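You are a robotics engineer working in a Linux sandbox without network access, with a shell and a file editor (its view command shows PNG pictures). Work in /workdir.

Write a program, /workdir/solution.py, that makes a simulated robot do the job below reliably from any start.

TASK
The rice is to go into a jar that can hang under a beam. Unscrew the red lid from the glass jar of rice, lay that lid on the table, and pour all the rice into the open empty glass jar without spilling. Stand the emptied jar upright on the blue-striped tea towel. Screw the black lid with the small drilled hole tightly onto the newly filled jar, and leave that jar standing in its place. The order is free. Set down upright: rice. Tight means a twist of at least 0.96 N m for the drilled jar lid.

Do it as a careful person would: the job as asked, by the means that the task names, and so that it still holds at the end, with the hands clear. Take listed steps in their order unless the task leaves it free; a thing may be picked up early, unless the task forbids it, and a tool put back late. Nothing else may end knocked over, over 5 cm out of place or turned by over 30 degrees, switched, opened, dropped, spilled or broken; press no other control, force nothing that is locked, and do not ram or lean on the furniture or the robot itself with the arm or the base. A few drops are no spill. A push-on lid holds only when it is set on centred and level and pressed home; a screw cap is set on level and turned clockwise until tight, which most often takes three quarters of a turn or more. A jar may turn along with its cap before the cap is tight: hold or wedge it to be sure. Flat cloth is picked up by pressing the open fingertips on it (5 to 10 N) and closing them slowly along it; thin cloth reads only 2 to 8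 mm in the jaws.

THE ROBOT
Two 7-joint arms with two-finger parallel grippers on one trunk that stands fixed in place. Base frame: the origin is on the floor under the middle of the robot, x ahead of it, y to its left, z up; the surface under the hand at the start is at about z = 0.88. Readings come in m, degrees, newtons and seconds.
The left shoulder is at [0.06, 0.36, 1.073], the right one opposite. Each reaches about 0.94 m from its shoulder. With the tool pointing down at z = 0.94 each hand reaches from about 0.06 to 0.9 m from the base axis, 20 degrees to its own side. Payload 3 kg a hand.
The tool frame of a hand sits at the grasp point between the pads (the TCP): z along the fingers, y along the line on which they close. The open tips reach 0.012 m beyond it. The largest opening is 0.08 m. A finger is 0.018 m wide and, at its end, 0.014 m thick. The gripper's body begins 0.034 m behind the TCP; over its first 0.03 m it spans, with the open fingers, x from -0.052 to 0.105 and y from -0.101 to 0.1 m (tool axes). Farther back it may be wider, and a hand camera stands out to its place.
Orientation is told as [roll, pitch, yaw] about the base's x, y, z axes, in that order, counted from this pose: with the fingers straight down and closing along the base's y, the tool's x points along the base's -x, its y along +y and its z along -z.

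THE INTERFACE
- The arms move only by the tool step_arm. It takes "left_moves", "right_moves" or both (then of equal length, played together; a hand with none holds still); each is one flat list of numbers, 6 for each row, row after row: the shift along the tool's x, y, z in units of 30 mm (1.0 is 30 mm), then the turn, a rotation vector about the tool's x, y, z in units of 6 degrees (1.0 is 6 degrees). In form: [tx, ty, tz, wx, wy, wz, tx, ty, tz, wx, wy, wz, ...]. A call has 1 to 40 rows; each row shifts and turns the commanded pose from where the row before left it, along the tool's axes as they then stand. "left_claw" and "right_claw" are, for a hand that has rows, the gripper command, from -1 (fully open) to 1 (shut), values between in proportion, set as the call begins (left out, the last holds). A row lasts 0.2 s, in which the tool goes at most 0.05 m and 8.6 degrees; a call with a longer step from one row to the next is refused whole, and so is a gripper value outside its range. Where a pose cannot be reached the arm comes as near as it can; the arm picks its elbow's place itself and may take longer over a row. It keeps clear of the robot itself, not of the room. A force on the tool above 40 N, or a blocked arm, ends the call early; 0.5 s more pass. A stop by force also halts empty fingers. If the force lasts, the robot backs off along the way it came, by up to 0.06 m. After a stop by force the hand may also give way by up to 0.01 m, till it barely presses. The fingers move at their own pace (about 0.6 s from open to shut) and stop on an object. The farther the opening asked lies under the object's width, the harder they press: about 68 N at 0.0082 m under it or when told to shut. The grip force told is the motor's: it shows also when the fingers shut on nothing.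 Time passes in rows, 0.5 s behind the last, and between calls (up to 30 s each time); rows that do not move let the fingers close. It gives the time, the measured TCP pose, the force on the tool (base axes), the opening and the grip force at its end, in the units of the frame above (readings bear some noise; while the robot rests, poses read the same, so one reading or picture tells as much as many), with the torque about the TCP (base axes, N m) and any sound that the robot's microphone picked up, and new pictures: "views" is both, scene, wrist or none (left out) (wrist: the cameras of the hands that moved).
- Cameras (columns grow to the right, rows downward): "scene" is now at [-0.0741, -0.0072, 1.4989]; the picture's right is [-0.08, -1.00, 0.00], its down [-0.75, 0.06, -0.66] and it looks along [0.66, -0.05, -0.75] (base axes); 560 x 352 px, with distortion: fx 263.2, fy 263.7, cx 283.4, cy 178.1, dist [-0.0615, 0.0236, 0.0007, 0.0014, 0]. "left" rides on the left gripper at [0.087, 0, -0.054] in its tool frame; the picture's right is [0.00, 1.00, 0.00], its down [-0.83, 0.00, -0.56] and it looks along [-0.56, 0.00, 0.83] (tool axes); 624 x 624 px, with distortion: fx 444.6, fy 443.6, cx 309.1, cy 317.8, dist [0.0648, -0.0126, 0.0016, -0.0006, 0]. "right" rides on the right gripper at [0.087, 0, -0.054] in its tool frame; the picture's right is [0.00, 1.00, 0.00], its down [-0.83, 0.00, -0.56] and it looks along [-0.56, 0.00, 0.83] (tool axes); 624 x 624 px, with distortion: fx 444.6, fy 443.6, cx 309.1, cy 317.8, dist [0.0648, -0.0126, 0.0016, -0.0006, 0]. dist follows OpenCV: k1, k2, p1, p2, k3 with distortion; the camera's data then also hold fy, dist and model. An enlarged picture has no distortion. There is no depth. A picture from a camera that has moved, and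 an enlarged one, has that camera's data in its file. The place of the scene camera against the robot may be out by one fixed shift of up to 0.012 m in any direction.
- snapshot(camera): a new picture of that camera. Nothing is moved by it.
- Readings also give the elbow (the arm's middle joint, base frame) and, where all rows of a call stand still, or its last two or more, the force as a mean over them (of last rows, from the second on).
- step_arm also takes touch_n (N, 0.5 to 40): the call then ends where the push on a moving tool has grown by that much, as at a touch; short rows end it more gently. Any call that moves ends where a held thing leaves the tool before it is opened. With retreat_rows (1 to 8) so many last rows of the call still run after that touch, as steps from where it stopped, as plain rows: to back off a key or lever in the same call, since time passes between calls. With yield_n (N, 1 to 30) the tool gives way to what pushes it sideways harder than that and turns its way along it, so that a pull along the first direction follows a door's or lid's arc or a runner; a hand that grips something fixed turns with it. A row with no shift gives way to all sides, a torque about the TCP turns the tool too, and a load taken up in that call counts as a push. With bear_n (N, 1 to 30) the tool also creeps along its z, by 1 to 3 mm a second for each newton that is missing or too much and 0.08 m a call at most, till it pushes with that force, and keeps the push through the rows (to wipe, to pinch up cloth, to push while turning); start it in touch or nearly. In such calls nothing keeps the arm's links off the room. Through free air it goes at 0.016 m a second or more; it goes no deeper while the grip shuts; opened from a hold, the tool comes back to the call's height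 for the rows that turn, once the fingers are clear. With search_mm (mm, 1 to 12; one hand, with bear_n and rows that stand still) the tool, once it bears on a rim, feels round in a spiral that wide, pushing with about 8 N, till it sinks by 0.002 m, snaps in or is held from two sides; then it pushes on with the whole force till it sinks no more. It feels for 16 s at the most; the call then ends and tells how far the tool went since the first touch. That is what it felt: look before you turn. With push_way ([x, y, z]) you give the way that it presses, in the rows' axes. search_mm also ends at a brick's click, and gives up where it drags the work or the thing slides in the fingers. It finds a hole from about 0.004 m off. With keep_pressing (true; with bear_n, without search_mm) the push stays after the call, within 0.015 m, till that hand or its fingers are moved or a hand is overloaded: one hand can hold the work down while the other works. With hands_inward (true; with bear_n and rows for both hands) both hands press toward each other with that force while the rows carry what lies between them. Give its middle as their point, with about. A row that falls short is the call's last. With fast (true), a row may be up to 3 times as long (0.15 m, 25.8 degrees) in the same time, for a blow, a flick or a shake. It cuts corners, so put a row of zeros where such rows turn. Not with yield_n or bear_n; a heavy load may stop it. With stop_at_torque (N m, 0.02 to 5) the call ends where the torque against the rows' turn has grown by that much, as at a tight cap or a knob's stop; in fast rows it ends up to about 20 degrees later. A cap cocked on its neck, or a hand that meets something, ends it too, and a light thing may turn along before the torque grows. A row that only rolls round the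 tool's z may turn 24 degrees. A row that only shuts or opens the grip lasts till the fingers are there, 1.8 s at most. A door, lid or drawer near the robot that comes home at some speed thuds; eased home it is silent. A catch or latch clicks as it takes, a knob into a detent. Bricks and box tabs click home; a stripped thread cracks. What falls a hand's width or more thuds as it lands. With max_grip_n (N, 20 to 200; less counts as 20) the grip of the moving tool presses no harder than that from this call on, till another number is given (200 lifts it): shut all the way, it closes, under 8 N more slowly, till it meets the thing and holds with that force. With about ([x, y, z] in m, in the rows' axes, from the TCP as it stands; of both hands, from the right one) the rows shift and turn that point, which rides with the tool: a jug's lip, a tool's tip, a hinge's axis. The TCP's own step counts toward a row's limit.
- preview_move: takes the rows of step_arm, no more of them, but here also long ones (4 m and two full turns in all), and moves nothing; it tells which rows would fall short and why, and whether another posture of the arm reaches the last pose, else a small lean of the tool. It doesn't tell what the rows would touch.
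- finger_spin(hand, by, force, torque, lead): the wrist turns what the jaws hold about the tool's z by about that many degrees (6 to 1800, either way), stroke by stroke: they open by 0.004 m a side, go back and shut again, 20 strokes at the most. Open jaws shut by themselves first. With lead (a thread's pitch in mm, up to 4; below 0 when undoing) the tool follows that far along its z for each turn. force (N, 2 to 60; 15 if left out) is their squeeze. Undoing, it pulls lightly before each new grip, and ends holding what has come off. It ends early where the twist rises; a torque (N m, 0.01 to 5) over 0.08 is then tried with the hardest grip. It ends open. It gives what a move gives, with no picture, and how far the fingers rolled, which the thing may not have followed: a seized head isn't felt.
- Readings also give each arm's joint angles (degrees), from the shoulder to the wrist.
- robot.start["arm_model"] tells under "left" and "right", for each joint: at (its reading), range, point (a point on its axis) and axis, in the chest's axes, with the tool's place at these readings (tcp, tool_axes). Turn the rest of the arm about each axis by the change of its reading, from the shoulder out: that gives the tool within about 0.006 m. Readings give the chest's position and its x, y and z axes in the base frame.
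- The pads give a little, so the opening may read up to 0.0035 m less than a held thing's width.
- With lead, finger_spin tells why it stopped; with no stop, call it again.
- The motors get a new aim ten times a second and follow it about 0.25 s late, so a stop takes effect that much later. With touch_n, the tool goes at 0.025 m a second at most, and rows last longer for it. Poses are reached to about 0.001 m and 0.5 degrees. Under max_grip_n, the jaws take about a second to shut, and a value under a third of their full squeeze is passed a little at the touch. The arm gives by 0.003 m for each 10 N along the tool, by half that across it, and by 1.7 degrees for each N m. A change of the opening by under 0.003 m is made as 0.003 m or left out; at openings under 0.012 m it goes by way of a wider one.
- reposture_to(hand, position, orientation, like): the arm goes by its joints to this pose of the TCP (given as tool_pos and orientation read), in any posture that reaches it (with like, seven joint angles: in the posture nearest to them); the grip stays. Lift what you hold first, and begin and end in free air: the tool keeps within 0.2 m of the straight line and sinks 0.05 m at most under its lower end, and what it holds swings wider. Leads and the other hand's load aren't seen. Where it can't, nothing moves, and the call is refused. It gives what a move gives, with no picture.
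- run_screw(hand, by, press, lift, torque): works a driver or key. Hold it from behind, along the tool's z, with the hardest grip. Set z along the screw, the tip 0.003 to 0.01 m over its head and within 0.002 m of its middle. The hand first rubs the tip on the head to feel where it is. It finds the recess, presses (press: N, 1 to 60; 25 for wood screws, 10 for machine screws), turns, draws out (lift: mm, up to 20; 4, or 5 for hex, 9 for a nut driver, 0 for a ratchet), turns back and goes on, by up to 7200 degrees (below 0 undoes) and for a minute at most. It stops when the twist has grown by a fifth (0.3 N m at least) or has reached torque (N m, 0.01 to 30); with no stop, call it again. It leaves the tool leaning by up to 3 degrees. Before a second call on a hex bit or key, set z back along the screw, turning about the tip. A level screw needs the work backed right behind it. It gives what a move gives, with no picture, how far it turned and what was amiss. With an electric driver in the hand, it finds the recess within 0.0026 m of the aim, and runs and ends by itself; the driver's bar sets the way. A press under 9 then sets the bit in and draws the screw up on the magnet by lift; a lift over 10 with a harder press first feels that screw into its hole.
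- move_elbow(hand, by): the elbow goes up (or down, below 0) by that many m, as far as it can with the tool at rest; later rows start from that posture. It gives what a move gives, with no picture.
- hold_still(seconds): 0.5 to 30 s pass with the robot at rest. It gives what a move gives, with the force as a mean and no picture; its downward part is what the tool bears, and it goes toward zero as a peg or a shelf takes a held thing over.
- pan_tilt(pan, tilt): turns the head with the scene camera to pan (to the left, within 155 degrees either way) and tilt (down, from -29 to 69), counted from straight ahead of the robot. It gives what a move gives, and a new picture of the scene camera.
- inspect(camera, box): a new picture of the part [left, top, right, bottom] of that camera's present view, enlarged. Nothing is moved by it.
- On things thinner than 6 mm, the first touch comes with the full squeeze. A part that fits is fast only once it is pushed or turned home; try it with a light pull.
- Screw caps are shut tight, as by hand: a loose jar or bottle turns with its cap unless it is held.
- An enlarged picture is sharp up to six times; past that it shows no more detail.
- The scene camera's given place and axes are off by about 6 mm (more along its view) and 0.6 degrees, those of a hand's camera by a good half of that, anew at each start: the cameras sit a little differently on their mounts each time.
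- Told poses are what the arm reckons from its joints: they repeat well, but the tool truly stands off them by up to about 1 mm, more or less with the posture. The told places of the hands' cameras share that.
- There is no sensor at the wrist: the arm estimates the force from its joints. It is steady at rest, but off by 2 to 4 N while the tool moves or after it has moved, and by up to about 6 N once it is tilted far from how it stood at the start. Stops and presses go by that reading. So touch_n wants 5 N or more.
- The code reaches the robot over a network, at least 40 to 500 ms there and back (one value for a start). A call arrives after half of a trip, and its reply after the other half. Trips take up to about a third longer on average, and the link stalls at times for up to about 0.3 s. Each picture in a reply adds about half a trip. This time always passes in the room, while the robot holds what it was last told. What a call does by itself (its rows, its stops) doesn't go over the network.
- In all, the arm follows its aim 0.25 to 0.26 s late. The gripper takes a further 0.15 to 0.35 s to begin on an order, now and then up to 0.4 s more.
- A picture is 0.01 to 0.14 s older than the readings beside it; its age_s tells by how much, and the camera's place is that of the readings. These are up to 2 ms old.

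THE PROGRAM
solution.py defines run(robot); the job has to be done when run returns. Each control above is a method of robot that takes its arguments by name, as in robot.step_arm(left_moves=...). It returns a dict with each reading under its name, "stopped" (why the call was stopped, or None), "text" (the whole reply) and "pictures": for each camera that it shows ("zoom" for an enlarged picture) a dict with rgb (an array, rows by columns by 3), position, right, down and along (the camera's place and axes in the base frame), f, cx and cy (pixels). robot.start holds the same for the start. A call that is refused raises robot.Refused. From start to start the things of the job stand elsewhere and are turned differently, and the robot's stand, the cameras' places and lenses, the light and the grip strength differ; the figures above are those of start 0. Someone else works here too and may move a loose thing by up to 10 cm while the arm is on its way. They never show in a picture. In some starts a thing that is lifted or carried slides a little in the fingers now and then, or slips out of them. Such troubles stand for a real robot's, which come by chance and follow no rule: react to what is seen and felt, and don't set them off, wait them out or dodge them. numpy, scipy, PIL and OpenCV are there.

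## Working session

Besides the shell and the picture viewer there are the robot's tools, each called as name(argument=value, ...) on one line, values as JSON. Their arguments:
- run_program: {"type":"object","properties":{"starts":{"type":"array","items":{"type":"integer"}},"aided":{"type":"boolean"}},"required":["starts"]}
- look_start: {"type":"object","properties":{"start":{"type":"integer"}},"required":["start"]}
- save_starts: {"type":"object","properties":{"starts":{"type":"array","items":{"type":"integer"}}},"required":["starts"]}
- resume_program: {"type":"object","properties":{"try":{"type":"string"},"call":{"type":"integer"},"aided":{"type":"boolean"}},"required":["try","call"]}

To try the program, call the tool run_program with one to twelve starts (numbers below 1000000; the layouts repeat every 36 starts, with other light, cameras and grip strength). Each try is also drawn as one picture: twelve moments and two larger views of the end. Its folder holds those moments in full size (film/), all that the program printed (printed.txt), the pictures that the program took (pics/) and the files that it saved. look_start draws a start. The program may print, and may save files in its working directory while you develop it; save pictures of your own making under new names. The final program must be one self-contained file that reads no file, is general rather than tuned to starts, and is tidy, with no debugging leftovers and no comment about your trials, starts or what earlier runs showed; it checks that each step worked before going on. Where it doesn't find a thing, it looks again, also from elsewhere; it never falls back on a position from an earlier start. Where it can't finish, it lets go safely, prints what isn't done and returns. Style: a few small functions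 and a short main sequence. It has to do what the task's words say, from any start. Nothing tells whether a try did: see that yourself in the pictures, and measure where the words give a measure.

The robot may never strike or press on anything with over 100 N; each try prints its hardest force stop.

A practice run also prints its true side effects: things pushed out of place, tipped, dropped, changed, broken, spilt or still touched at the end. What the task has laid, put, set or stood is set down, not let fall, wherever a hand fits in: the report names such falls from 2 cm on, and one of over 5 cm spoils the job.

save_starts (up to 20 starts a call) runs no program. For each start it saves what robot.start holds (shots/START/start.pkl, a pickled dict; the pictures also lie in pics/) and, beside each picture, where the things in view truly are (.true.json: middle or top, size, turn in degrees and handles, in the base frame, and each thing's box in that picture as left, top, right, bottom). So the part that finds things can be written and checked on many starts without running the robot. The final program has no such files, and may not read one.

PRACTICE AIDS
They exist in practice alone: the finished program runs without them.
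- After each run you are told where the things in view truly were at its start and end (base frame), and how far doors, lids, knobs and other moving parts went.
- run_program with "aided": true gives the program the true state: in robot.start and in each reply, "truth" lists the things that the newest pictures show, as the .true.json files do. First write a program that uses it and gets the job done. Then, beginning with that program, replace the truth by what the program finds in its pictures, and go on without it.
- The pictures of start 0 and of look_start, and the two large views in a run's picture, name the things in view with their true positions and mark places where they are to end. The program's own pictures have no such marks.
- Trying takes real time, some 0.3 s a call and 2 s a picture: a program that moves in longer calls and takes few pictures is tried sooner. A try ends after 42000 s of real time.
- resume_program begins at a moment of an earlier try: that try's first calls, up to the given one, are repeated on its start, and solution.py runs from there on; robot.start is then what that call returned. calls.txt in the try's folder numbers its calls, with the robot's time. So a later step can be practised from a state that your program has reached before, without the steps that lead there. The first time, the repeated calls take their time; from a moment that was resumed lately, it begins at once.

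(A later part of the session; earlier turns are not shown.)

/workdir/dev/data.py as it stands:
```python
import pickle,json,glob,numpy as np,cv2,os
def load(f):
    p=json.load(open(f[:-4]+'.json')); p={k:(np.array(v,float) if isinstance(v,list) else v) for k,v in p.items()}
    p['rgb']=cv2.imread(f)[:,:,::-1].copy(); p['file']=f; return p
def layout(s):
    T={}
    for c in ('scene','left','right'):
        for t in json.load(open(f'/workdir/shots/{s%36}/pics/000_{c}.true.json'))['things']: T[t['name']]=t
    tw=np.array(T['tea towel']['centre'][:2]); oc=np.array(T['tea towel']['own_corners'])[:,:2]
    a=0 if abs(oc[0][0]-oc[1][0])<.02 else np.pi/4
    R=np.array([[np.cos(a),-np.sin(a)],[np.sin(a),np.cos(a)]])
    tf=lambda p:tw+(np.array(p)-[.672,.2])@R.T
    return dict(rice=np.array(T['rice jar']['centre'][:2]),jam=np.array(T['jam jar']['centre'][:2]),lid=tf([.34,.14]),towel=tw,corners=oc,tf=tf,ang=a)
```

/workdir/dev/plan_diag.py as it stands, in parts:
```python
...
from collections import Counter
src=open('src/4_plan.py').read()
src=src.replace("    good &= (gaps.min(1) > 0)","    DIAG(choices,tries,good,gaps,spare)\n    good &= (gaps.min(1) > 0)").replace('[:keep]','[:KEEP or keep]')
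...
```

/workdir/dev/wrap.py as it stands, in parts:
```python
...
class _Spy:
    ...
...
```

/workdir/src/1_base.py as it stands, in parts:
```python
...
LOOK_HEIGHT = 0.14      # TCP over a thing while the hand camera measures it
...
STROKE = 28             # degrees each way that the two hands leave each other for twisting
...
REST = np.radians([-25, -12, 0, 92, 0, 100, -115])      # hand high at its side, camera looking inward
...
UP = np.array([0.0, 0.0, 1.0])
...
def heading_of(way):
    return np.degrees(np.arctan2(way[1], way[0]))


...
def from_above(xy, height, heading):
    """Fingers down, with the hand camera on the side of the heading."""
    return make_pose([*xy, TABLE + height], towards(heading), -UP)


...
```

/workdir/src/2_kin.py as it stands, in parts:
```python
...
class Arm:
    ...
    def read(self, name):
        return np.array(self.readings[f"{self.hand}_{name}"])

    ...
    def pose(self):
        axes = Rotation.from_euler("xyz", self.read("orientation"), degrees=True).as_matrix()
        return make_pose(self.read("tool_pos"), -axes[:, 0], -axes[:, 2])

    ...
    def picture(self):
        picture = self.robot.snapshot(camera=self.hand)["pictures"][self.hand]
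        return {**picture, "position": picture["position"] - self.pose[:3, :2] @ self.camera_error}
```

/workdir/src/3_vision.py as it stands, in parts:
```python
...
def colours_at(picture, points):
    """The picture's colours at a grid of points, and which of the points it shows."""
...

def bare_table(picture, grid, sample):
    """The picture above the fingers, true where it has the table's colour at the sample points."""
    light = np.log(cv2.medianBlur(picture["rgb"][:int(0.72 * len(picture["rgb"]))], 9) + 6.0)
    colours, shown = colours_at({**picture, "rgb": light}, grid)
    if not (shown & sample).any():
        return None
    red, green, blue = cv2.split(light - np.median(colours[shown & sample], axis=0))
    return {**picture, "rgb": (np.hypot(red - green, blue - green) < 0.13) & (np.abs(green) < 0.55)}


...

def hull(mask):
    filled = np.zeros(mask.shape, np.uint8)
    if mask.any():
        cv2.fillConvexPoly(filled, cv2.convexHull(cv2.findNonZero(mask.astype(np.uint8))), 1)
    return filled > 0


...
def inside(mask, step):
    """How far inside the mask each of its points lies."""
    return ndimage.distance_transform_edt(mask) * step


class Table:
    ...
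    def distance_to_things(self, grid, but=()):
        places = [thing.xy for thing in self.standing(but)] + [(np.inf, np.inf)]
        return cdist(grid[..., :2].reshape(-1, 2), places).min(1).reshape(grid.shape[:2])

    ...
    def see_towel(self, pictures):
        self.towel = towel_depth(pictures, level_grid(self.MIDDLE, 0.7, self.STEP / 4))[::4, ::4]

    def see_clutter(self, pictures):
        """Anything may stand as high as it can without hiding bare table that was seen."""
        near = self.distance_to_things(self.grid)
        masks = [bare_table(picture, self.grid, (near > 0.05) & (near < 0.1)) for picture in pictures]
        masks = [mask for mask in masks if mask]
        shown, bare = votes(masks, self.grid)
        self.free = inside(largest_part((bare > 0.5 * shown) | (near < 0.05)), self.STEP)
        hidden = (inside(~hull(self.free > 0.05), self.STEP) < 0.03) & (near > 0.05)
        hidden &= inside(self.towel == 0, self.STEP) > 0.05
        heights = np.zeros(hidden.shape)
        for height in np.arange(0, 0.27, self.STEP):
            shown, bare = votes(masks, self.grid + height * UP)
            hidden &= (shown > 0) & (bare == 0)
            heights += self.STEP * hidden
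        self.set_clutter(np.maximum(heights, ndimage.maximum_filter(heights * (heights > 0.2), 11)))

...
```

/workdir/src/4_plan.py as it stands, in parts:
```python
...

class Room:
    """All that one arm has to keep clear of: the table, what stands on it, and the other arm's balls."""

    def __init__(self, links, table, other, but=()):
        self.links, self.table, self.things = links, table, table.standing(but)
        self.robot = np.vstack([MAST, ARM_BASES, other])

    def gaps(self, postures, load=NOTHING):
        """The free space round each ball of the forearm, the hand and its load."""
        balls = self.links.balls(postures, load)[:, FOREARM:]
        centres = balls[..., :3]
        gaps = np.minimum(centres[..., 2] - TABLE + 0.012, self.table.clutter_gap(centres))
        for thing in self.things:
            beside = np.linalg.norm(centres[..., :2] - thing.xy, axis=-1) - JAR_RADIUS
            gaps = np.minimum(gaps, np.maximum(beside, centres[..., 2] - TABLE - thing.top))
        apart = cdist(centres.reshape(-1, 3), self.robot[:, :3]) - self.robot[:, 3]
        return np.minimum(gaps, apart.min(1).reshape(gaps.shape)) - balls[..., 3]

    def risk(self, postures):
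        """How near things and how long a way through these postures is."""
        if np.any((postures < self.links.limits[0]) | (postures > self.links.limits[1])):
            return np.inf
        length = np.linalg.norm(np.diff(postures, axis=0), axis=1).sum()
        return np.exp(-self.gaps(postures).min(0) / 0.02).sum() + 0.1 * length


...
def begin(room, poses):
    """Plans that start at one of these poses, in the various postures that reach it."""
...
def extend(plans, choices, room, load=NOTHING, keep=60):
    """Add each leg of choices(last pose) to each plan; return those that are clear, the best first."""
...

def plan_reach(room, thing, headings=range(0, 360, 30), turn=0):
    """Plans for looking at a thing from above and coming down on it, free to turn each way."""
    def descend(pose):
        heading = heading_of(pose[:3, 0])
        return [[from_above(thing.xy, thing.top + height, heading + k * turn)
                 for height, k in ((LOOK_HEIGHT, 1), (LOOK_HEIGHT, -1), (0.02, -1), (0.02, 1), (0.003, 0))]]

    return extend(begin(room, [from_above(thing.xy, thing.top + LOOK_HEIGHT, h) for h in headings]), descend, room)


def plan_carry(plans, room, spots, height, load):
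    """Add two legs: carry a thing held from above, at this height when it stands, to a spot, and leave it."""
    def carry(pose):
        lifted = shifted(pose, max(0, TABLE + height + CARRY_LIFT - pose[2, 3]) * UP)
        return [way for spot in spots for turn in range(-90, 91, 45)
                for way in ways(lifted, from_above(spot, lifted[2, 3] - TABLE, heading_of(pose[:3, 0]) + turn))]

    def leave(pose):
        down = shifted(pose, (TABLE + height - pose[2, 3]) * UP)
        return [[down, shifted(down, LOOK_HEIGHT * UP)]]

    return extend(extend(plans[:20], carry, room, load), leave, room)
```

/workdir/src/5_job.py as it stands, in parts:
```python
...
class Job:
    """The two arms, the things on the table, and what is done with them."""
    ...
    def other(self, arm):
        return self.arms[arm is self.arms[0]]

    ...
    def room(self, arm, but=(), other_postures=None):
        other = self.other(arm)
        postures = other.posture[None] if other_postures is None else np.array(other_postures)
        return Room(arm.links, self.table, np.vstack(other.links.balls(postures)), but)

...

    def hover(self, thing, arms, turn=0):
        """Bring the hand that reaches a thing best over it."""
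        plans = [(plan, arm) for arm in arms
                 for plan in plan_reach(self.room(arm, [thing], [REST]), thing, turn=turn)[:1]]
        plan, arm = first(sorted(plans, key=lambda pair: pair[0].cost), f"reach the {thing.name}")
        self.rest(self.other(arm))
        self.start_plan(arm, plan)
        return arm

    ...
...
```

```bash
                for thing.xy in self.table.guesses(self.pictures, thing):
                    with contextlib.suppress(Trouble):
                        self.look(self.hover(thing, self.arms), thing)
                        return
                    thing.xy = None
        if thing.xy is None:
            raise Trouble(f"the {thing.name} is not to be found")

    def calibrate(self, arm, thing):
        """Find how far the hand camera is off: that error turns with the hand, the thing does not."""
        self.hover(thing, [arm], turn=60)
        heading, seen, terms = heading_of(arm.pose[:3, 0]), [], []
        for turn in (0, 60, -60):
            arm.move(from_above(thing.xy, thing.top + LOOK_HEIGHT, heading + turn), turn=8)
            self.look(arm, thing)
            seen.append(thing.xy)
            terms.append(np.hstack([np.eye(2), arm.pose[:2, :2]]))
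        answer = np.linalg.lstsq(np.vstack(terms), np.hstack(seen), rcond=None)[0]
        if np.abs(np.vstack(terms) @ answer - np.hstack(seen)).max() > 0.0015:
            raise Trouble(f"the {thing.name} has moved")
        thing.xy, arm.camera_error = answer[:2], arm.camera_error + answer[2:]

    # ---- handling

    def pick(self, arm, thing, height):
        """Take a thing by its top with the TCP at this height, from the hand's place over it."""
        heading = heading_of(arm.pose[:3, 0])
        self.confirm(arm, thing)
        arm.move(from_above(thing.xy, thing.top + 0.06, heading))
        self.confirm(arm, thing, 0.004)
        if arm.move(from_above(thing.xy, thing.top + 0.02, heading), from_above(thing.xy, height, heading), touch_n=8):
            if arm.pose[2, 3] > TABLE + height + 0.003:
                raise Trouble(f"the fingers did not get round the {thing.name}")
        arm.grip(True)
        arm.load, thing.xy = thing, None

    def put(self, arm, plan, height):
        """Carry the hand's load along a plan's last two legs, set it down and draw back."""
        thing = arm.load
        arm.move(*plan.legs[-2])
        arm.touch_down(height)
        thing.xy = (arm.pose @ [0, 0, HOLD_SHORT, 1])[:2]
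        arm.grip(False)
        arm.move(*plan.legs[-1][1:])

    def shift_jar(self, jar, spots):
        """Carry a jar by its top to one of the spots."""
        height = jar.top - 0.008
        plans = []
        for arm in self.arms:
            room = self.room(arm, [jar], [REST])
            plans += [(plan, arm) for plan in plan_carry(plan_reach(room, jar), room, spots, height, JAR_FROM_ABOVE)[:1]]
        plan, arm = first(sorted(plans, key=lambda pair: pair[0].cost), f"carry the {jar.name}")
        self.rest(self.other(arm))
        self.start_plan(arm, plan)
        self.pick(arm, jar, height)
        self.put(arm, plan, height)
        self.look(arm, jar)

    def plan_hold(self, jar, twisters):
        """The best way for one hand to hold a jar, and to pour it if it has the rice, with the other on top."""
        found = []
        for twister in twisters:
            holder = self.other(twister)
            room = self.room(holder, [jar], [REST])
            holds = plan_grasp(room, jar.xy)
            tops = {id(hold.postures[1]): plan_reach(self.room(twister, [jar], hold.postures[1:2]), jar,
                                                     [heading_of(hold.legs[0][0][:3, 2])], STROKE) for hold in holds}
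            holds = [hold for hold in holds if tops[id(hold.postures[1])]]
            if jar is self.rice_jar:
                holds = plan_stand(plan_pour(holds, room, self.new_jar.xy), room, self.table.towel_spots())
            found += [(holder, hold, tops[id(hold.postures[1])][0]) for hold in holds]
        return min(found, key=lambda way: way[1].cost + way[2].cost, default=None)

    def bring_in_reach(self, jar):
        """A plan to hold a jar; if there is none, the jar is first carried to a place that has one."""
        self.find(jar)
        place, way = jar.xy, self.plan_hold(jar, self.arms)
        if way:
            return way
        for jar.xy in self.table.free_spots(EASY_PLACE, 8, [jar]):
            spot, way = jar.xy, self.plan_hold(jar, self.arms)
            jar.xy = place
            if way:
                if jar is self.new_jar and self.new_jar_place is None:
                    self.new_jar_place = place
                self.shift_jar(jar, [spot])
                return first([way for way in [self.plan_hold(jar, self.arms)] if way], f"hold the {jar.name}")
        raise Trouble(f"there is no clear way to hold the {jar.name}")

    def hold(self, jar, holder, hold, top):
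        """Take a jar from the side while the other hand watches it from above."""
        twister, heading = self.other(holder), heading_of(hold.legs[0][0][:3, 2])
        self.rest(twister)
        self.start_plan(holder, hold)
        self.confirm(holder, jar)
        holder.move(hold.legs[1][0])
        self.start_plan(twister, top)
        self.confirm(twister, jar)
        holder.move(from_side(jar.xy, heading, back=0.05), from_side(jar.xy, heading), reach=0.01)
        holder.grip(True)
        self.confirm(twister, jar)
        self.holder = holder
        return twister, heading

    def regrip(self, arm, jar, heading):
        """Take a jar's lid afresh."""
        arm.grip(False)
        arm.move(from_above(jar.xy, LID_GRIP, heading), turn=8)
        arm.move(from_above(jar.xy, LID_GRIP, heading))
        arm.grip(True)

    # ---- the steps

    def look_round(self):
        self.survey(LOOKOUTS[0])
        things = [self.rice_jar, self.black_lid, self.new_jar]
        for thing in things:
            thing.xy = next(self.table.guesses(self.pictures, thing))
        self.table.see_towel(self.pictures)
        if self.table.towel.max() < 0.07:
            raise Trouble("the towel is not to be found")
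        self.table.see_clutter(self.pictures)
        for arm in self.arms:
            shoulder = arm.links.points[0, :2]
            self.calibrate(arm, min(things[:2], key=lambda thing: abs(np.linalg.norm(thing.xy - shoulder) - 0.45)))
        for thing in things:
            self.look(self.hover(thing, self.arms), thing)

    def unscrew(self):
        jar = self.rice_jar
        self.bring_in_reach(self.new_jar)
        twister, heading = self.hold(jar, *self.bring_in_reach(jar))
        twister.move(from_above(jar.xy, jar.top + 0.03, heading - STROKE))
        for stroke in range(10):
            self.regrip(twister, jar, heading - STROKE)
            twister.step([[0, 0, 0, 0, 0, -STROKE / 42]] * 14)
            if stroke and not twister.move(shifted(twister.pose, 0.012 * UP), reach=0.003, touch_n=8) and twister.holds:
                jar.colour, jar.top, twister.load = "glass", JAR_HEIGHT, self.red_lid
                twister.move(from_above(jar.xy, jar.top + LOOK_HEIGHT, heading))
                return self.confirm(twister, jar)
        raise Trouble("the red lid does not come off")

    def lay_lid(self):
        arm = self.carrier(self.red_lid)
        if not arm:
            self.find(self.red_lid)
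            arm = self.hover(self.red_lid, self.arms)
            self.pick(arm, self.red_lid, LID_PICK)
        spots = self.table.free_spots(arm.links.points[0, :2], 12)
        plan = first(plan_carry(self.here(arm), self.room(arm), spots, LID_PICK, NOTHING), "lay the red lid down")
        self.put(arm, plan, LID_PICK)
        self.confirm(arm, self.red_lid)

    def pour(self):
        jar, target = self.rice_jar, self.new_jar
        self.find(target)
        if not (self.holder and self.holder.holds):
            self.hold(jar, *self.bring_in_reach(jar))
        holder, watcher = self.holder, self.other(self.holder)
        self.rest(watcher)
        holder.load, jar.xy = jar, None
        room = self.room(holder)
        plan = first(plan_stand(plan_pour(self.here(holder), room, target.xy), room, self.table.towel_spots()), "pour")
        holder.move(*plan.legs[1])
        tipping = plan.legs[2][:len(TILTS)]
        holder.move(*tipping[:6], turn=3)
        try:
            self.watch(watcher, target, tipping)
            holder.move(*tipping[6:], turn=1.2)
            holder.call("hold_still", seconds=2)
            watcher.picture()
        finally:
            tilt = np.degrees(np.arccos(holder.pose[2, 0]))
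            holder.move(*[pose for pose, at in zip(tipping, TILTS) if at < tilt][::-1], tipping[0])

    def watch(self, watcher, target, tipping):
        holder, postures = self.other(watcher), [self.other(watcher).posture[None]]
        for pose in tipping[6:]:
            postures.append(holder.links.follow(postures[-1], pose[None], 4)[0])
        room = self.room(watcher, other_postures=np.vstack(postures))
        away = heading_of(target.xy - tipping[0][:2, 3])
        poses = [from_above(target.xy + 0.07 * towards(away + turn)[:2], target.top + height, away + turn)
                 for turn in range(-60, 61, 20) for height in (0.16, 0.24)]
        self.start_plan(watcher, first(extend(begin(room, poses), lambda pose: [[pose]], room), "watch the pouring"))
        self.confirm(watcher, target, 0.005)

    def stand_on_towel(self):
        jar, holder = self.rice_jar, self.carrier(self.rice_jar)
        if holder:
            self.rest(self.other(holder))
            plan = first(plan_stand(self.here(holder), self.room(holder), self.table.towel_spots()), "reach the towel")
            self.put(holder, plan, HOLD_HEIGHT)
        else:
            self.find(jar)
            self.shift_jar(jar, self.table.towel_spots())
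        self.look(self.hover(jar, self.arms), jar)

    def screw_on(self):
        jar, lid = self.new_jar, self.black_lid
        self.find(lid)
        holder, hold, top = self.bring_in_reach(jar)
        self.pick(self.hover(lid, [self.other(holder)]), lid, LID_PICK)
        twister, heading = self.hold(jar, holder, hold, top)
        for height in (0.04, 0.03):
            twister.move(from_above(jar.xy, LID_GRIP + height, heading + STROKE))
        if twister.touch_down(LID_GRIP + 0.004) > 0.003:
            raise Trouble("the black lid does not sit on the jar")
        twister.load, jar.colour, jar.top = None, "black", CLOSED_HEIGHT
        for stroke in range(8):
            if stroke:
                self.regrip(twister, jar, heading + STROKE)
            slack = holder.read("wrist_torque")[2]
            stopped = twister.step([[0, 0, 0, 0, 0, STROKE / 84]] * 28, bear_n=8, stop_at_torque=TIGHT)
            if stopped or abs(holder.read("wrist_torque")[2] - slack) > 1.15:
                return self.withdraw()
        raise Trouble("the black lid does not get tight")

    def put_back(self):
        if self.new_jar_place is not None:
            self.shift_jar(self.new_jar, [self.new_jar_place])
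        self.look(self.hover(self.new_jar, self.arms), self.new_jar)
        self.withdraw()


def run(robot):
    warnings.filterwarnings("ignore", message="Gimbal lock")
    job = Job(robot)
    steps = [("finding the things", job.look_round),
             ("unscrewing the red lid", job.unscrew),
             ("laying the red lid on the table", job.lay_lid),
             ("pouring the rice", job.pour),
             ("standing the emptied jar on the towel", job.stand_on_towel),
             ("screwing the black lid on", job.screw_on),
             ("leaving the filled jar in its place", job.put_back)]
    for name, step in steps:
        for attempt in range(ATTEMPTS):
            try:
                step()
                break
            except (Trouble, robot.Refused) as trouble:
                print(f"While {name}: {trouble}.")
                job.withdraw()
        else:
            print("Not done:", name)
            return
    print("Done.")
E
python3 - <<'E'
s=open('/workdir/src/1_base.py').read()
s=s.replace("import warnings\n","import contextlib\nimport warnings\n")
s=s.replace("STROKE = 28","LID_PICK = 0.0135       # TCP height for a lid on the table\nLID_GRIP = 0.128        # and for one on a jar\nEASY_PLACE = (0.42, -0.1)\nATTEMPTS = 3\nSTROKE = 28")
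open('/workdir/src/1_base.py','w').write(s)
E
cat > dev/wrap.py <<'E'


# ---- dev harness (never in the final file)
import time as _time, traceback as _tb
_run=run
class _Spy:
    def __init__(s,r): s._r=r; s.start=r.start; s.Refused=r.Refused; s.T={}; s.n=0; s.t=0; s.f=open('log.txt','w'); s.note(r.start,'start',{})
    def log(s,*a): print(s.n,'t=%.0f'%s.t,*a,file=s.f,flush=True)
    def note(s,o,name,k):
        s.t=o.get('t',s.t); s.o=o
        for t in o.get('truth',[]) or []:
            if 'jar' in t['name'] or 'towel' in t['name'] or 'block' in t['name']:
                old=s.T.get(t['name']); s.T[t['name']]=t
                if old and (np.abs(np.subtract(old['centre'],t['centre'])).max()>.0025 or abs(old.get('tilt',0)-t.get('tilt',0))>2):
                    rel=''
                    for a in _J.arms if _J else []:
                        if a.hand+'_tool_pos' in o:
                            R=Rotation.from_euler('xyz',o[a.hand+'_orientation'],degrees=True).as_matrix()*[-1,1,-1]; d=R.T@(np.array(t['centre'])-o[a.hand+'_tool_pos'])
                            if np.linalg.norm(d)<.09: rel+=f' in {a.hand} {np.round(d*1e3).astype(int)}'
                    s.log('   moved',t['name'],t['centre'],'tilt',t.get('tilt'),rel or 'FREE (was %s)'%old['centre'])
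        if name=='step_arm' and ('stop_at_torque' in k or 'touch_n' in k or 'bear_n' in k or o['stopped']):
            h='left' if 'left_moves' in k else 'right'; g='right' if h=='left' else 'left'; L=s.T.get('drilled jar lid',{}); J=s.T.get('jam jar',{})
            s.log('  ',h,{a:b for a,b in k.items() if 'moves' not in a},o[h+'_tool_pos'],'F',o[h+'_contact_force'],'Tz',o[h+'_wrist_torque'][2],o[g+'_wrist_torque'][2],'w',o[h+'_width'],'g',o[h+'_grip_force'],(o['stopped'] or '')[20:110],*(('lid',L.get('yaw'),L.get('centre'),'jar',J.get('yaw')) if 'bear_n' in k else ()))
    def __getattr__(s,name):
        def f(**k):
            try: o=getattr(s._r,name)(**k)
            except s.Refused as e: s.log('REFUSED',name,str(e)[:200]); raise
            s.n+=1; s.note(o,name,k); return o
        return f
_J=None
_NAMES={'rice jar':'rice jar','second jar':'jam jar','red lid':'jar lid','black lid':'drilled jar lid'}
def run(robot):
    S=_Spy(robot); np.set_printoptions(precision=4,suppress=True,linewidth=200)
    def trace(cls,name):
        f=getattr(cls,name)
        def g(self,*a,**k):
            global _J
            if cls is Job: _J=self
            t0=_time.time()
            if name not in('look','plan_hold'): S.log(name,*[getattr(x,'name',None) or getattr(x,'hand','') for x in a])
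            try: r=f(self,*a,**k)
            except Trouble as e: S.log('  !!',name,e); raise
            if name=='look':
                T=S.T.get(_NAMES[a[1].name]); S.log('  look',a[0].hand,a[1].name,a[1].xy,'shift %.1f'%(r*1e3),'match %.2f'%_peak[-1],'err',T and np.round((a[1].xy-T['centre'][:2])*1e3,1))
            if name=='plan_hold': S.log('  plan_hold',a[0].name,a[0].xy,r and (r[0].hand,round(heading_of(r[1].legs[0][0][:3,2])),round(r[1].cost,1),round(r[2].cost,1)),'%.0fs'%(_time.time()-t0))
            if name=='calibrate': S.log('  camera_error',a[0].camera_error*1e3)
            return r
        setattr(cls,name,g)
    global peak
    _peak=[0]; _p=peak
    def peak(g,s):
        r=_p(g,s); _peak.append(r[1]); return r
    if not hasattr(Job,'_t'):
        Job._t=1
        for n in 'look plan_hold calibrate pick put shift_jar hold find survey look_round unscrew lay_lid pour watch stand_on_towel screw_on put_back withdraw'.split():
            if hasattr(Job,n): trace(Job,n)
    try: _run(S)
    except Exception: S.log(_tb.format_exc()); print(_tb.format_exc()[-600:])
E
cat > dev/build.sh <<'E'
#!/bin/sh
cd /workdir; cat src/*.py > solution.py; [ "$1" = dev ] && cat dev/wrap.py >> solution.py; python3 -m py_compile solution.py && wc -l solution.py
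E
chmod +x dev/build.sh; dev/build.sh dev
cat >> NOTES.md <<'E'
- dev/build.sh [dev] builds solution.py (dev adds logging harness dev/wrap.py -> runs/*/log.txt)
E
```

```text
998 solution.py
```

run_program(starts=[23], aided=true)

```text
start 23: the program ran to its end; ended at 124 s after 65 calls; force stops 0; side effects: none; picture: runs/013_start23/film.png
truly, at the start (base frame, m): rice jar middle [0.376, -0.255, 0.942], turned -150.0 degrees; jam jar middle [0.355, 0.027, 0.942], turned 4.0 degrees; tea towel middle [0.672, 0.199, 0.881], its own corners [[0.488, 0.329, 0.882], [0.486, 0.086, 0.881], [0.847, 0.077, 0.882], [0.85, 0.32, 0.882]], 100% lying open; drill driver chuck middle [0.613, -0.505, 1.098], turned to 0.0 degrees (shut 0.0, open 360.0); jar lid middle [0.376, -0.255, 1.001], turned -150.0 degrees; drill driver direction switch middle [0.567, -0.576, 1.062], slid to 0.004 (shut -0.004, open 0.004); drill driver trigger middle [0.58, -0.563, 1.043], slid to -0.0 (shut 0.0, open 0.009); drill driver middle [0.56, -0.586, 1.017], turned 55.0 degrees; timber block middle [0.54, -0.21, 0.902], turned -86.0 degrees; wood screw middle [0.546, -0.399, 0.887], turned 166.0 degrees; wood screw middle [0.557, -0.401, 0.887], turned -149.0 degrees; wood screw middle [0.514, -0.4, 0.887], turned 16.0 degrees; cross screwdriver middle [0.67, -0.4, 0.895], turned -82.0 degrees; wood screw middle [0.528, -0.401, 0.887], turned -19.0 degrees; screw tin middle [0.53, -0.4, 0.888], turned -90.0 degrees; wood screw middle [0.503, -0.4, 0.887], turned -29.0 degrees
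truly, at the end (base frame, m): rice jar middle [0.376, -0.255, 0.942], turned -150.0 degrees; jam jar middle [0.355, 0.027, 0.942], turned 4.0 degrees; tea towel middle [0.672, 0.199, 0.881], its own corners [[0.488, 0.329, 0.882], [0.486, 0.086, 0.881], [0.847, 0.077, 0.882], [0.85, 0.32, 0.882]], 100% lying open; gear slider middle [0.564, -0.591, 1.133], slid to 0.0 (shut 0.0, open 0.01); drill driver chuck middle [0.613, -0.505, 1.098], turned to 0.0 degrees (shut 0.0, open 360.0); drill driver direction switch middle [0.567, -0.576, 1.062], slid to 0.004 (shut -0.004, open 0.004); drill driver middle [0.56, -0.586, 1.017], turned 55.0 degrees; drill driver trigger middle [0.58, -0.563, 1.043], slid to -0.0 (shut 0.0, open 0.009); battery pack middle [0.574, -0.573, 0.906], turned 53.0 degrees; drill driver battery release middle [0.602, -0.524, 0.91], turned to -0.0 degrees (shut 0.0, open 10.0)
truly, parts that move: drill driver chuck turns from 0 (shut) to 360 (open) degrees: 0 at the start, 0 to 0 on the way, 0 at the end; drill driver direction switch slides from -4 (shut) to 4 (open) mm: 4 at the start, 4 to 4 on the way, 4 at the end; drill driver trigger slides from 0 (shut) to 9 (open) mm: -0 at the start, -0 to -0 on the way, -0 at the end; drill driver battery release turns from 0 (shut) to 10 (open) degrees: -0 at the start, -0 to -0 on the way, -0 at the end; gear slider slides from 0 (shut) to 10 (open) mm: 0 at the start, 0 to 0 on the way, 0 at the end
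While finding the things: there is no clear way to reach the black lid.
While finding the things: there is no clear way to reach the black lid.
While finding the things: there is no clear way to reach the black lid.
Not done: finding the things
```

```bash
cd /workdir && cat > dev/off.py <<'E'
import sys,time,pickle,glob,re
exec(''.join(open(f).read() for f in sorted(glob.glob('/workdir/src/*.py'))))
exec(open('/workdir/dev/data.py').read())
np.set_printoptions(precision=3,suppress=True,linewidth=200)
class Fake: pass
def job_from(run,layout_of=None):
    s=int(re.search(r'start(\d+)',run).group(1)); r=Fake(); r.start=pickle.load(open(f'/workdir/shots/{s%36}/start.pkl','rb')); J=Job(r)
    J.pictures=[load(f) for f in sorted(glob.glob(f'/workdir/runs/{run}/pics/*.png')) if 'scene' not in f][:6]; L=layout(s)
    J.rice_jar.xy,J.new_jar.xy,J.black_lid.xy=L['rice'],L['jam'],L['lid']
    J.table.see_towel(J.pictures); J.table.see_clutter(J.pictures)
    for a in J.arms: a.readings[a.hand+'_joint angles']=np.degrees(REST)
    return J
def mapimg(J,k=4):
    T=J.table; H=T.heights; im=cv2.applyColorMap((H/.3*255).astype(np.uint8),cv2.COLORMAP_JET); im[H==0]=40; im[(H==0)&(T.free>0)]=80; im[(H==0)&(T.free>.07)]=120; im[T.towel>0]=200; near=T.distance_to_things(T.grid); im[(near>.03)&(near<.04)]=(255,0,255)
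    return cv2.resize(im[::-1,::-1],None,fx=k,fy=k,interpolation=0)
E
cat runs/013_start23/log.txt | head; python3 - <<'E'
exec(open('dev/off.py').read())
ims=[]
for r in ('013_start23','012_start0','012_start49','012_start52','012_start54','012_start61'):
    J=job_from(r); ims.append(mapimg(J))
    if r[2]=='3':
        a=J.arms[0]; room=J.room(a,[J.black_lid],[REST]); ps=begin(room,[from_above(J.black_lid.xy,.151,180)]); print(len(ps),room.gaps(ps[0].postures[0][None]))
        print(len(plan_reach(room,J.black_lid)),len(plan_reach(room,J.black_lid,turn=60)))
cv2.imwrite('dev/v.png',np.vstack([np.hstack(ims[:3]),np.hstack(ims[3:])]))
E
```

```text
0 t=0 look_round
0 t=0 survey 
22 t=35 calibrate left black lid
22 t=35   !! calibrate there is no clear way to reach the black lid
22 t=35   !! look_round there is no clear way to reach the black lid
22 t=35 withdraw
22 t=35 look_round
22 t=35 survey 
44 t=78 calibrate left black lid
44 t=78   !! calibrate there is no clear way to reach the black lid
20 [[0.055 0.086 0.125 0.108 0.115 0.141 0.17  0.058 0.088 0.058 0.088 0.072 0.088 0.119 0.119 0.019 0.034 0.112 0.112 0.13  0.18  0.225 0.077 0.116 0.126 0.099 0.081]]
60 0
```

View /workdir/dev/v.png

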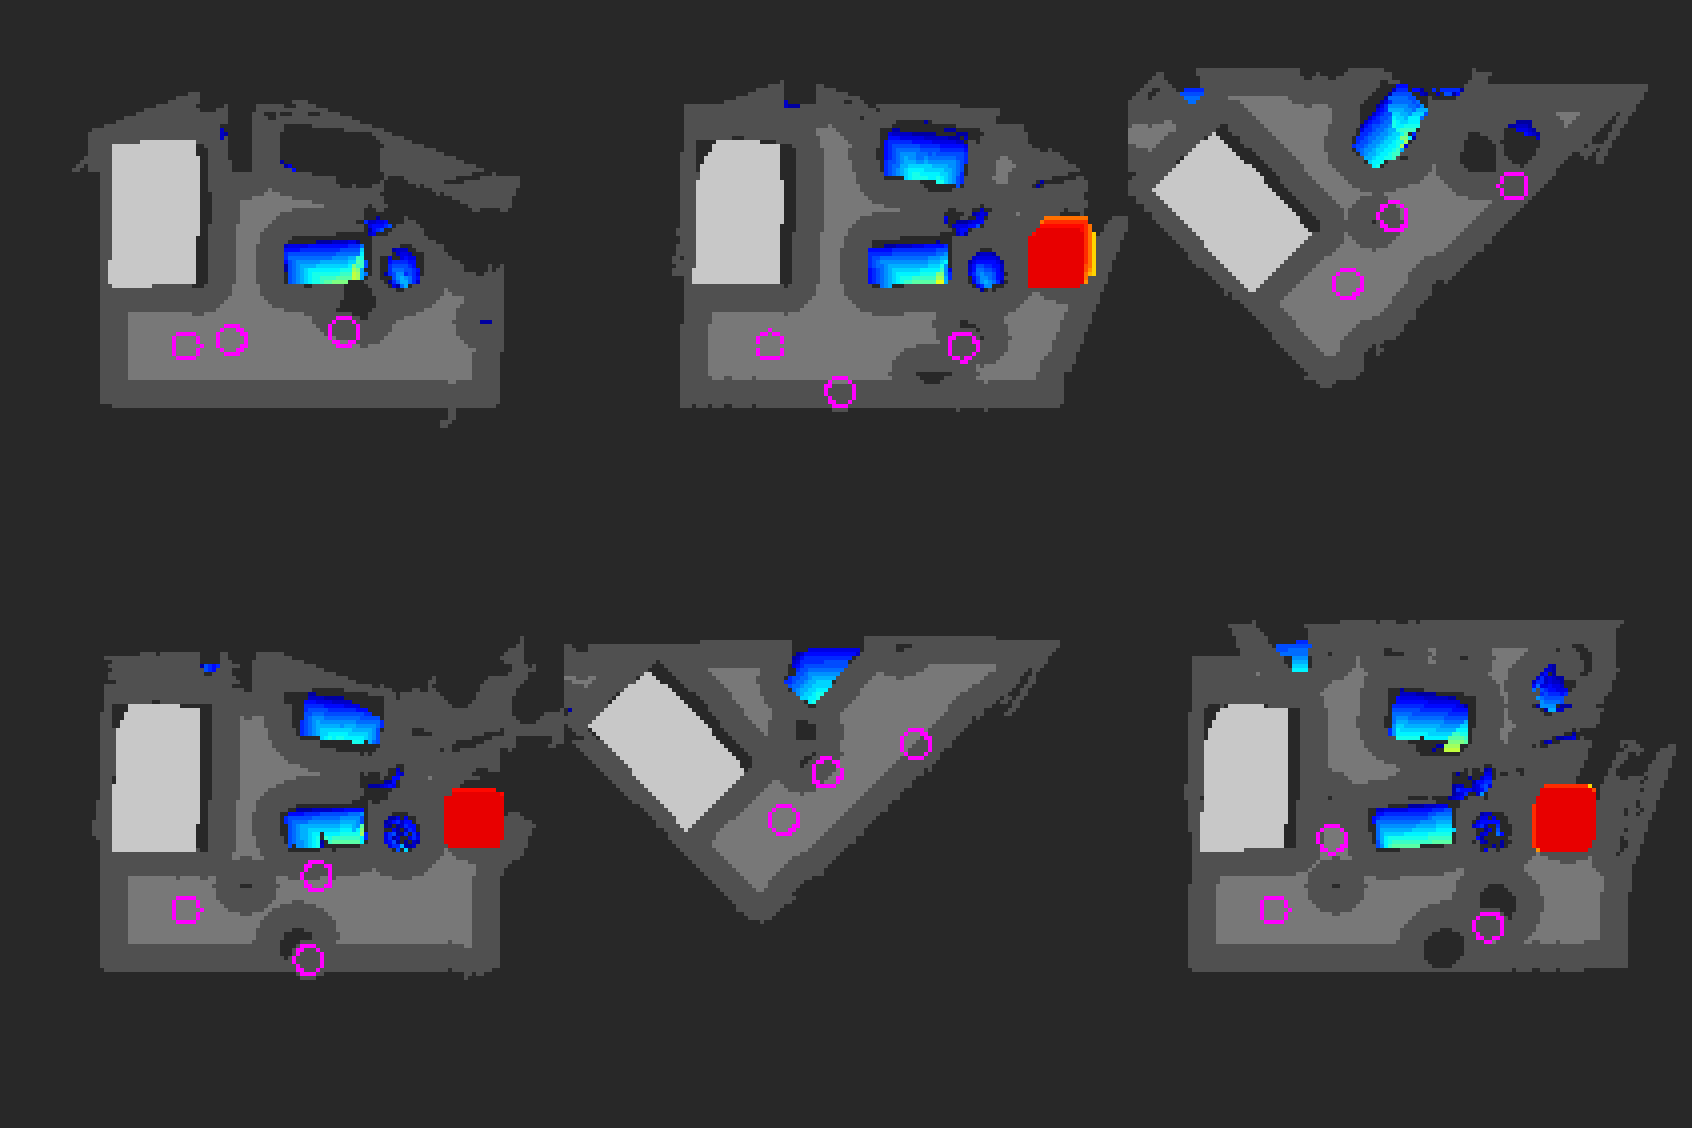

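```bash
cd /workdir && python3 - <<'E'
s=open('src/3_vision.py').read()
a=s.index('def bare_table'); b=s.index('def hull')
s=s[:a]+'''def background(picture, grid, sample):
    """The picture above the fingers as two masks: the table's colour at the sample points, and the ground's."""
    light = np.log(cv2.medianBlur(picture["rgb"][:int(0.72 * len(picture["rgb"]))], 9) + 6.0)
    colours, shown = colours_at({**picture, "rgb": light}, grid)
    if not (shown & sample).any():
        return None
    red, green, blue = cv2.split(light - np.median(colours[shown & sample], axis=0))
    table = (np.hypot(red - green, blue - green) < 0.15) & (np.abs(green) < 0.65)
    ground = (np.abs(red - green + 0.2) < 0.3) & (blue - green < -0.08)
    return {**picture, "rgb": np.dstack([table, ground])}


def votes(masks, points):
    """How many of the masks show each point, how many show table behind it, and how many ground."""
    views = [colours_at(mask, points) for mask in masks]
    behind = sum(shown[..., None] & (kinds > 0.5) for kinds, shown in views)
    return sum(shown for _, shown in views), behind[..., 0], behind[..., 1]


'''+s[b:]
s=s.replace("bare_table(picture, self.grid","background(picture, self.grid").replace("without hiding bare table that was seen","without hiding table or ground that was seen")
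s=s.replace("shown, bare = votes(masks, self.grid)\n","shown, bare, _ = votes(masks, self.grid)\n")
s=s.replace('''        hidden = (inside(~hull(self.free > 0.05), self.STEP) < 0.03) & (near > 0.05)
        hidden &= inside(self.towel == 0, self.STEP) > 0.05
''','''        hidden = (self.grid[..., 0] > 0.25) & (near > 0.05) & (inside(self.towel == 0, self.STEP) > 0.05)
''').replace('''            shown, bare = votes(masks, self.grid + height * UP)
            hidden &= (shown > 0) & (bare == 0)''','''            shown, bare, ground = votes(masks, self.grid + height * UP)
            hidden &= (shown > 0) & (bare + ground == 0)''')
open('src/3_vision.py','w').write(s)
s=open('src/4_plan.py').read()
a=s.index('def plan_reach'); b=s.index('def plan_carry')
s=s[:a]+'''def plan_reach(room, thing, stops, headings=range(0, 360, 30)):
    """Plans for looking at a thing from above and going on through stops (height over it, turn)."""
    def go_on(pose):
        return [[from_above(thing.xy, thing.top + height, heading_of(pose[:3, 0]) + turn) for height, turn in stops]]

    return extend(begin(room, [from_above(thing.xy, thing.top + LOOK_HEIGHT, h) for h in headings]), go_on, room)


'''+s[b:]
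s=s.replace('''

class Room''','''LOOKING, PICKING = [(LOOK_HEIGHT, 0)], [(0.003, 0)]
TURNING = [(LOOK_HEIGHT, 60), (LOOK_HEIGHT, -60)]
TWISTING = [(0.03, -STROKE), (0, -STROKE), (0, STROKE), (0.04, STROKE)]


class Room''',1)
open('src/4_plan.py','w').write(s)
s=open('src/5_job.py').read()
s=s.replace("def hover(self, thing, arms, turn=0)","def hover(self, thing, arms, stops=LOOKING)").replace("thing, turn=turn)","thing, stops)").replace("[arm], turn=60)","[arm], TURNING)")
s=s.replace("plan_reach(room, jar), room","plan_reach(room, jar, PICKING), room").replace("[heading_of(hold.legs[0][0][:3, 2])], STROKE)","TWISTING, [heading_of(hold.legs[0][0][:3, 2])])")
s=s.replace("self.hover(self.red_lid, self.arms)","self.hover(self.red_lid, self.arms, PICKING)").replace("self.hover(lid, [self.other(holder)])","self.hover(lid, [self.other(holder)], PICKING)")
open('src/5_job.py','w').write(s)
exec(open('dev/off.py').read())
ims=[mapimg(job_from(r)) for r in ('013_start23','012_start0','012_start49','012_start52','012_start54','012_start64')]
cv2.imwrite('dev/v.png',cv2.resize(np.vstack([np.hstack(ims[:3]),np.hstack(ims[3:])]),None,fx=.8,fy=.8))
E
dev/build.sh dev
```

```text
1001 solution.py
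```

View /workdir/dev/v.png

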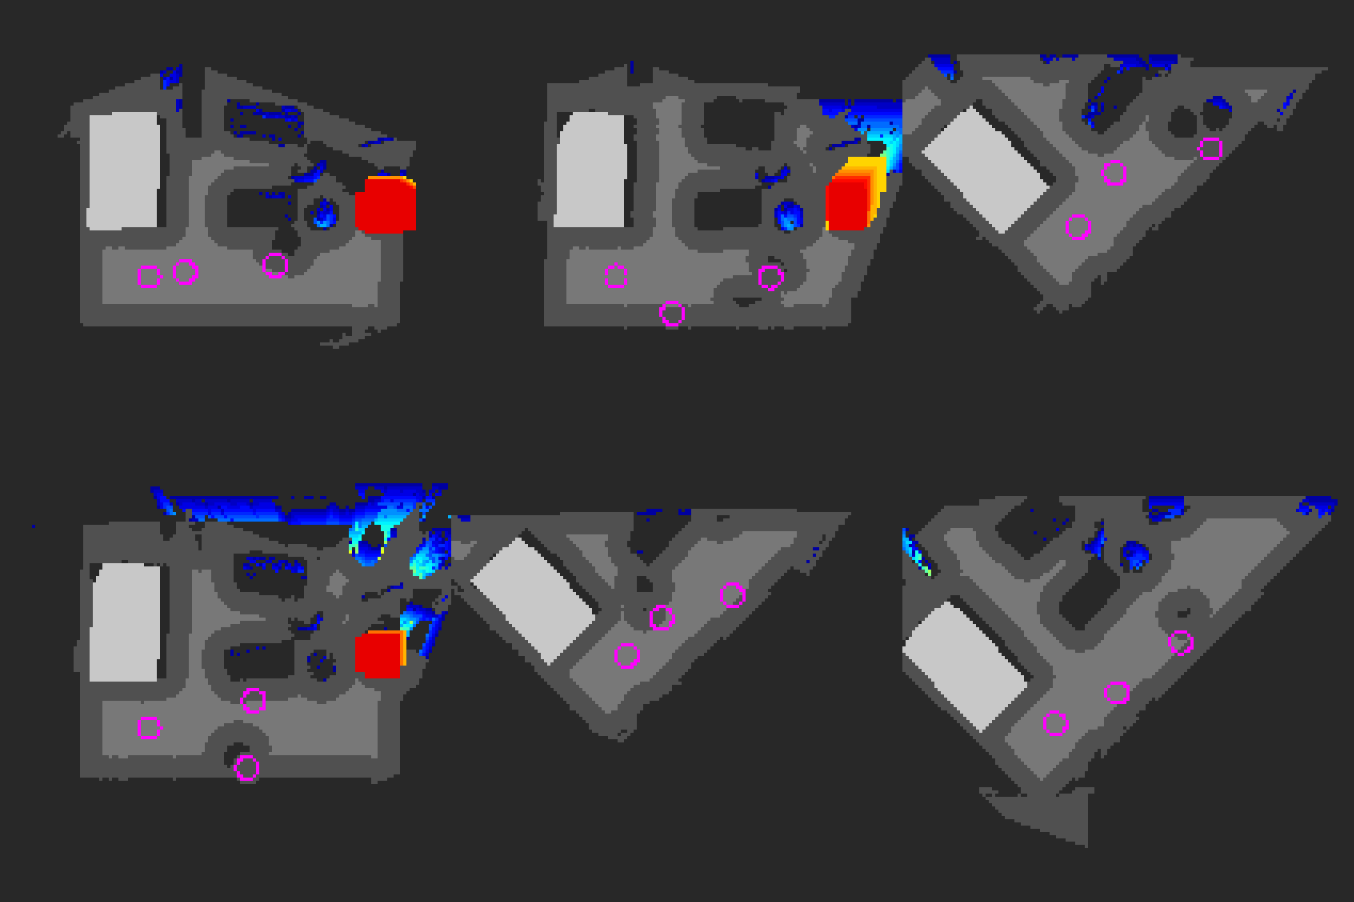

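run_program(starts=[23], aided=true)

```text
start 23: the program ran to its end; ended at 281 s after 128 calls; force stops 0; side effects: rice jar is still touched; picture: runs/014_start23/film.png
truly, at the start (base frame, m): rice jar middle [0.376, -0.255, 0.942], turned -150.0 degrees; jam jar middle [0.355, 0.027, 0.942], turned 4.0 degrees; tea towel middle [0.672, 0.199, 0.881], its own corners [[0.488, 0.329, 0.882], [0.486, 0.086, 0.881], [0.847, 0.077, 0.882], [0.85, 0.32, 0.882]], 100% lying open; drill driver chuck middle [0.613, -0.505, 1.098], turned to 0.0 degrees (shut 0.0, open 360.0); jar lid middle [0.376, -0.255, 1.001], turned -150.0 degrees; drill driver direction switch middle [0.567, -0.576, 1.062], slid to 0.004 (shut -0.004, open 0.004); drill driver trigger middle [0.58, -0.563, 1.043], slid to -0.0 (shut 0.0, open 0.009); drill driver middle [0.56, -0.586, 1.017], turned 55.0 degrees; timber block middle [0.54, -0.21, 0.902], turned -86.0 degrees; wood screw middle [0.546, -0.399, 0.887], turned 166.0 degrees; wood screw middle [0.557, -0.401, 0.887], turned -149.0 degrees; wood screw middle [0.514, -0.4, 0.887], turned 16.0 degrees; cross screwdriver middle [0.67, -0.4, 0.895], turned -82.0 degrees; wood screw middle [0.528, -0.401, 0.887], turned -19.0 degrees; screw tin middle [0.53, -0.4, 0.888], turned -90.0 degrees; wood screw middle [0.503, -0.4, 0.887], turned -29.0 degrees
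truly, at the end (base frame, m): rice jar middle [0.449, -0.029, 0.983], turned -60.0 degrees; jam jar middle [0.355, 0.027, 0.942], turned 4.0 degrees; tea towel middle [0.672, 0.199, 0.881], its own corners [[0.488, 0.329, 0.882], [0.486, 0.086, 0.881], [0.847, 0.077, 0.882], [0.85, 0.32, 0.882]], 100% lying open; timber block middle [0.54, -0.21, 0.902], turned -86.0 degrees; gear slider middle [0.564, -0.591, 1.133], slid to 0.0 (shut 0.0, open 0.01); drill driver chuck middle [0.613, -0.505, 1.098], turned to 0.0 degrees (shut 0.0, open 360.0); drill driver direction switch middle [0.567, -0.576, 1.062], slid to 0.004 (shut -0.004, open 0.004); drill driver middle [0.56, -0.586, 1.017], turned 55.0 degrees; drill driver trigger middle [0.58, -0.563, 1.043], slid to -0.0 (shut 0.0, open 0.009); wood screw middle [0.514, -0.4, 0.887], turned 16.0 degrees; wood screw middle [0.546, -0.399, 0.887], turned 166.0 degrees; screw tin middle [0.53, -0.4, 0.888], turned -90.0 degrees; wood screw middle [0.503, -0.4, 0.887], turned -29.0 degrees; wood screw middle [0.528, -0.401, 0.887], turned -19.0 degrees; wood screw middle [0.557, -0.401, 0.887], turned -149.0 degrees; wood screw middle [0.8, -0.25, 0.914], turned -97.0 degrees
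truly, parts that move: drill driver chuck turns from 0 (shut) to 360 (open) degrees: 0 at the start, 0 to 0 on the way, 0 at the end; drill driver direction switch slides from -4 (shut) to 4 (open) mm: 4 at the start, 4 to 4 on the way, 4 at the end; drill driver trigger slides from 0 (shut) to 9 (open) mm: -0 at the start, -0 to -0 on the way, -0 at the end; drill driver battery release turns from 0 (shut) to 10 (open) degrees: -0 at the start, -0 to -0 on the way, -0 at the end; gear slider slides from 0 (shut) to 10 (open) mm: 0 at the start, 0 to 0 on the way, 0 at the end
While pouring the rice: there is no clear way to watch the pouring.
While pouring the rice: there is no clear way to watch the pouring.
While pouring the rice: there is no clear way to watch the pouring.
Not done: pouring the rice
```

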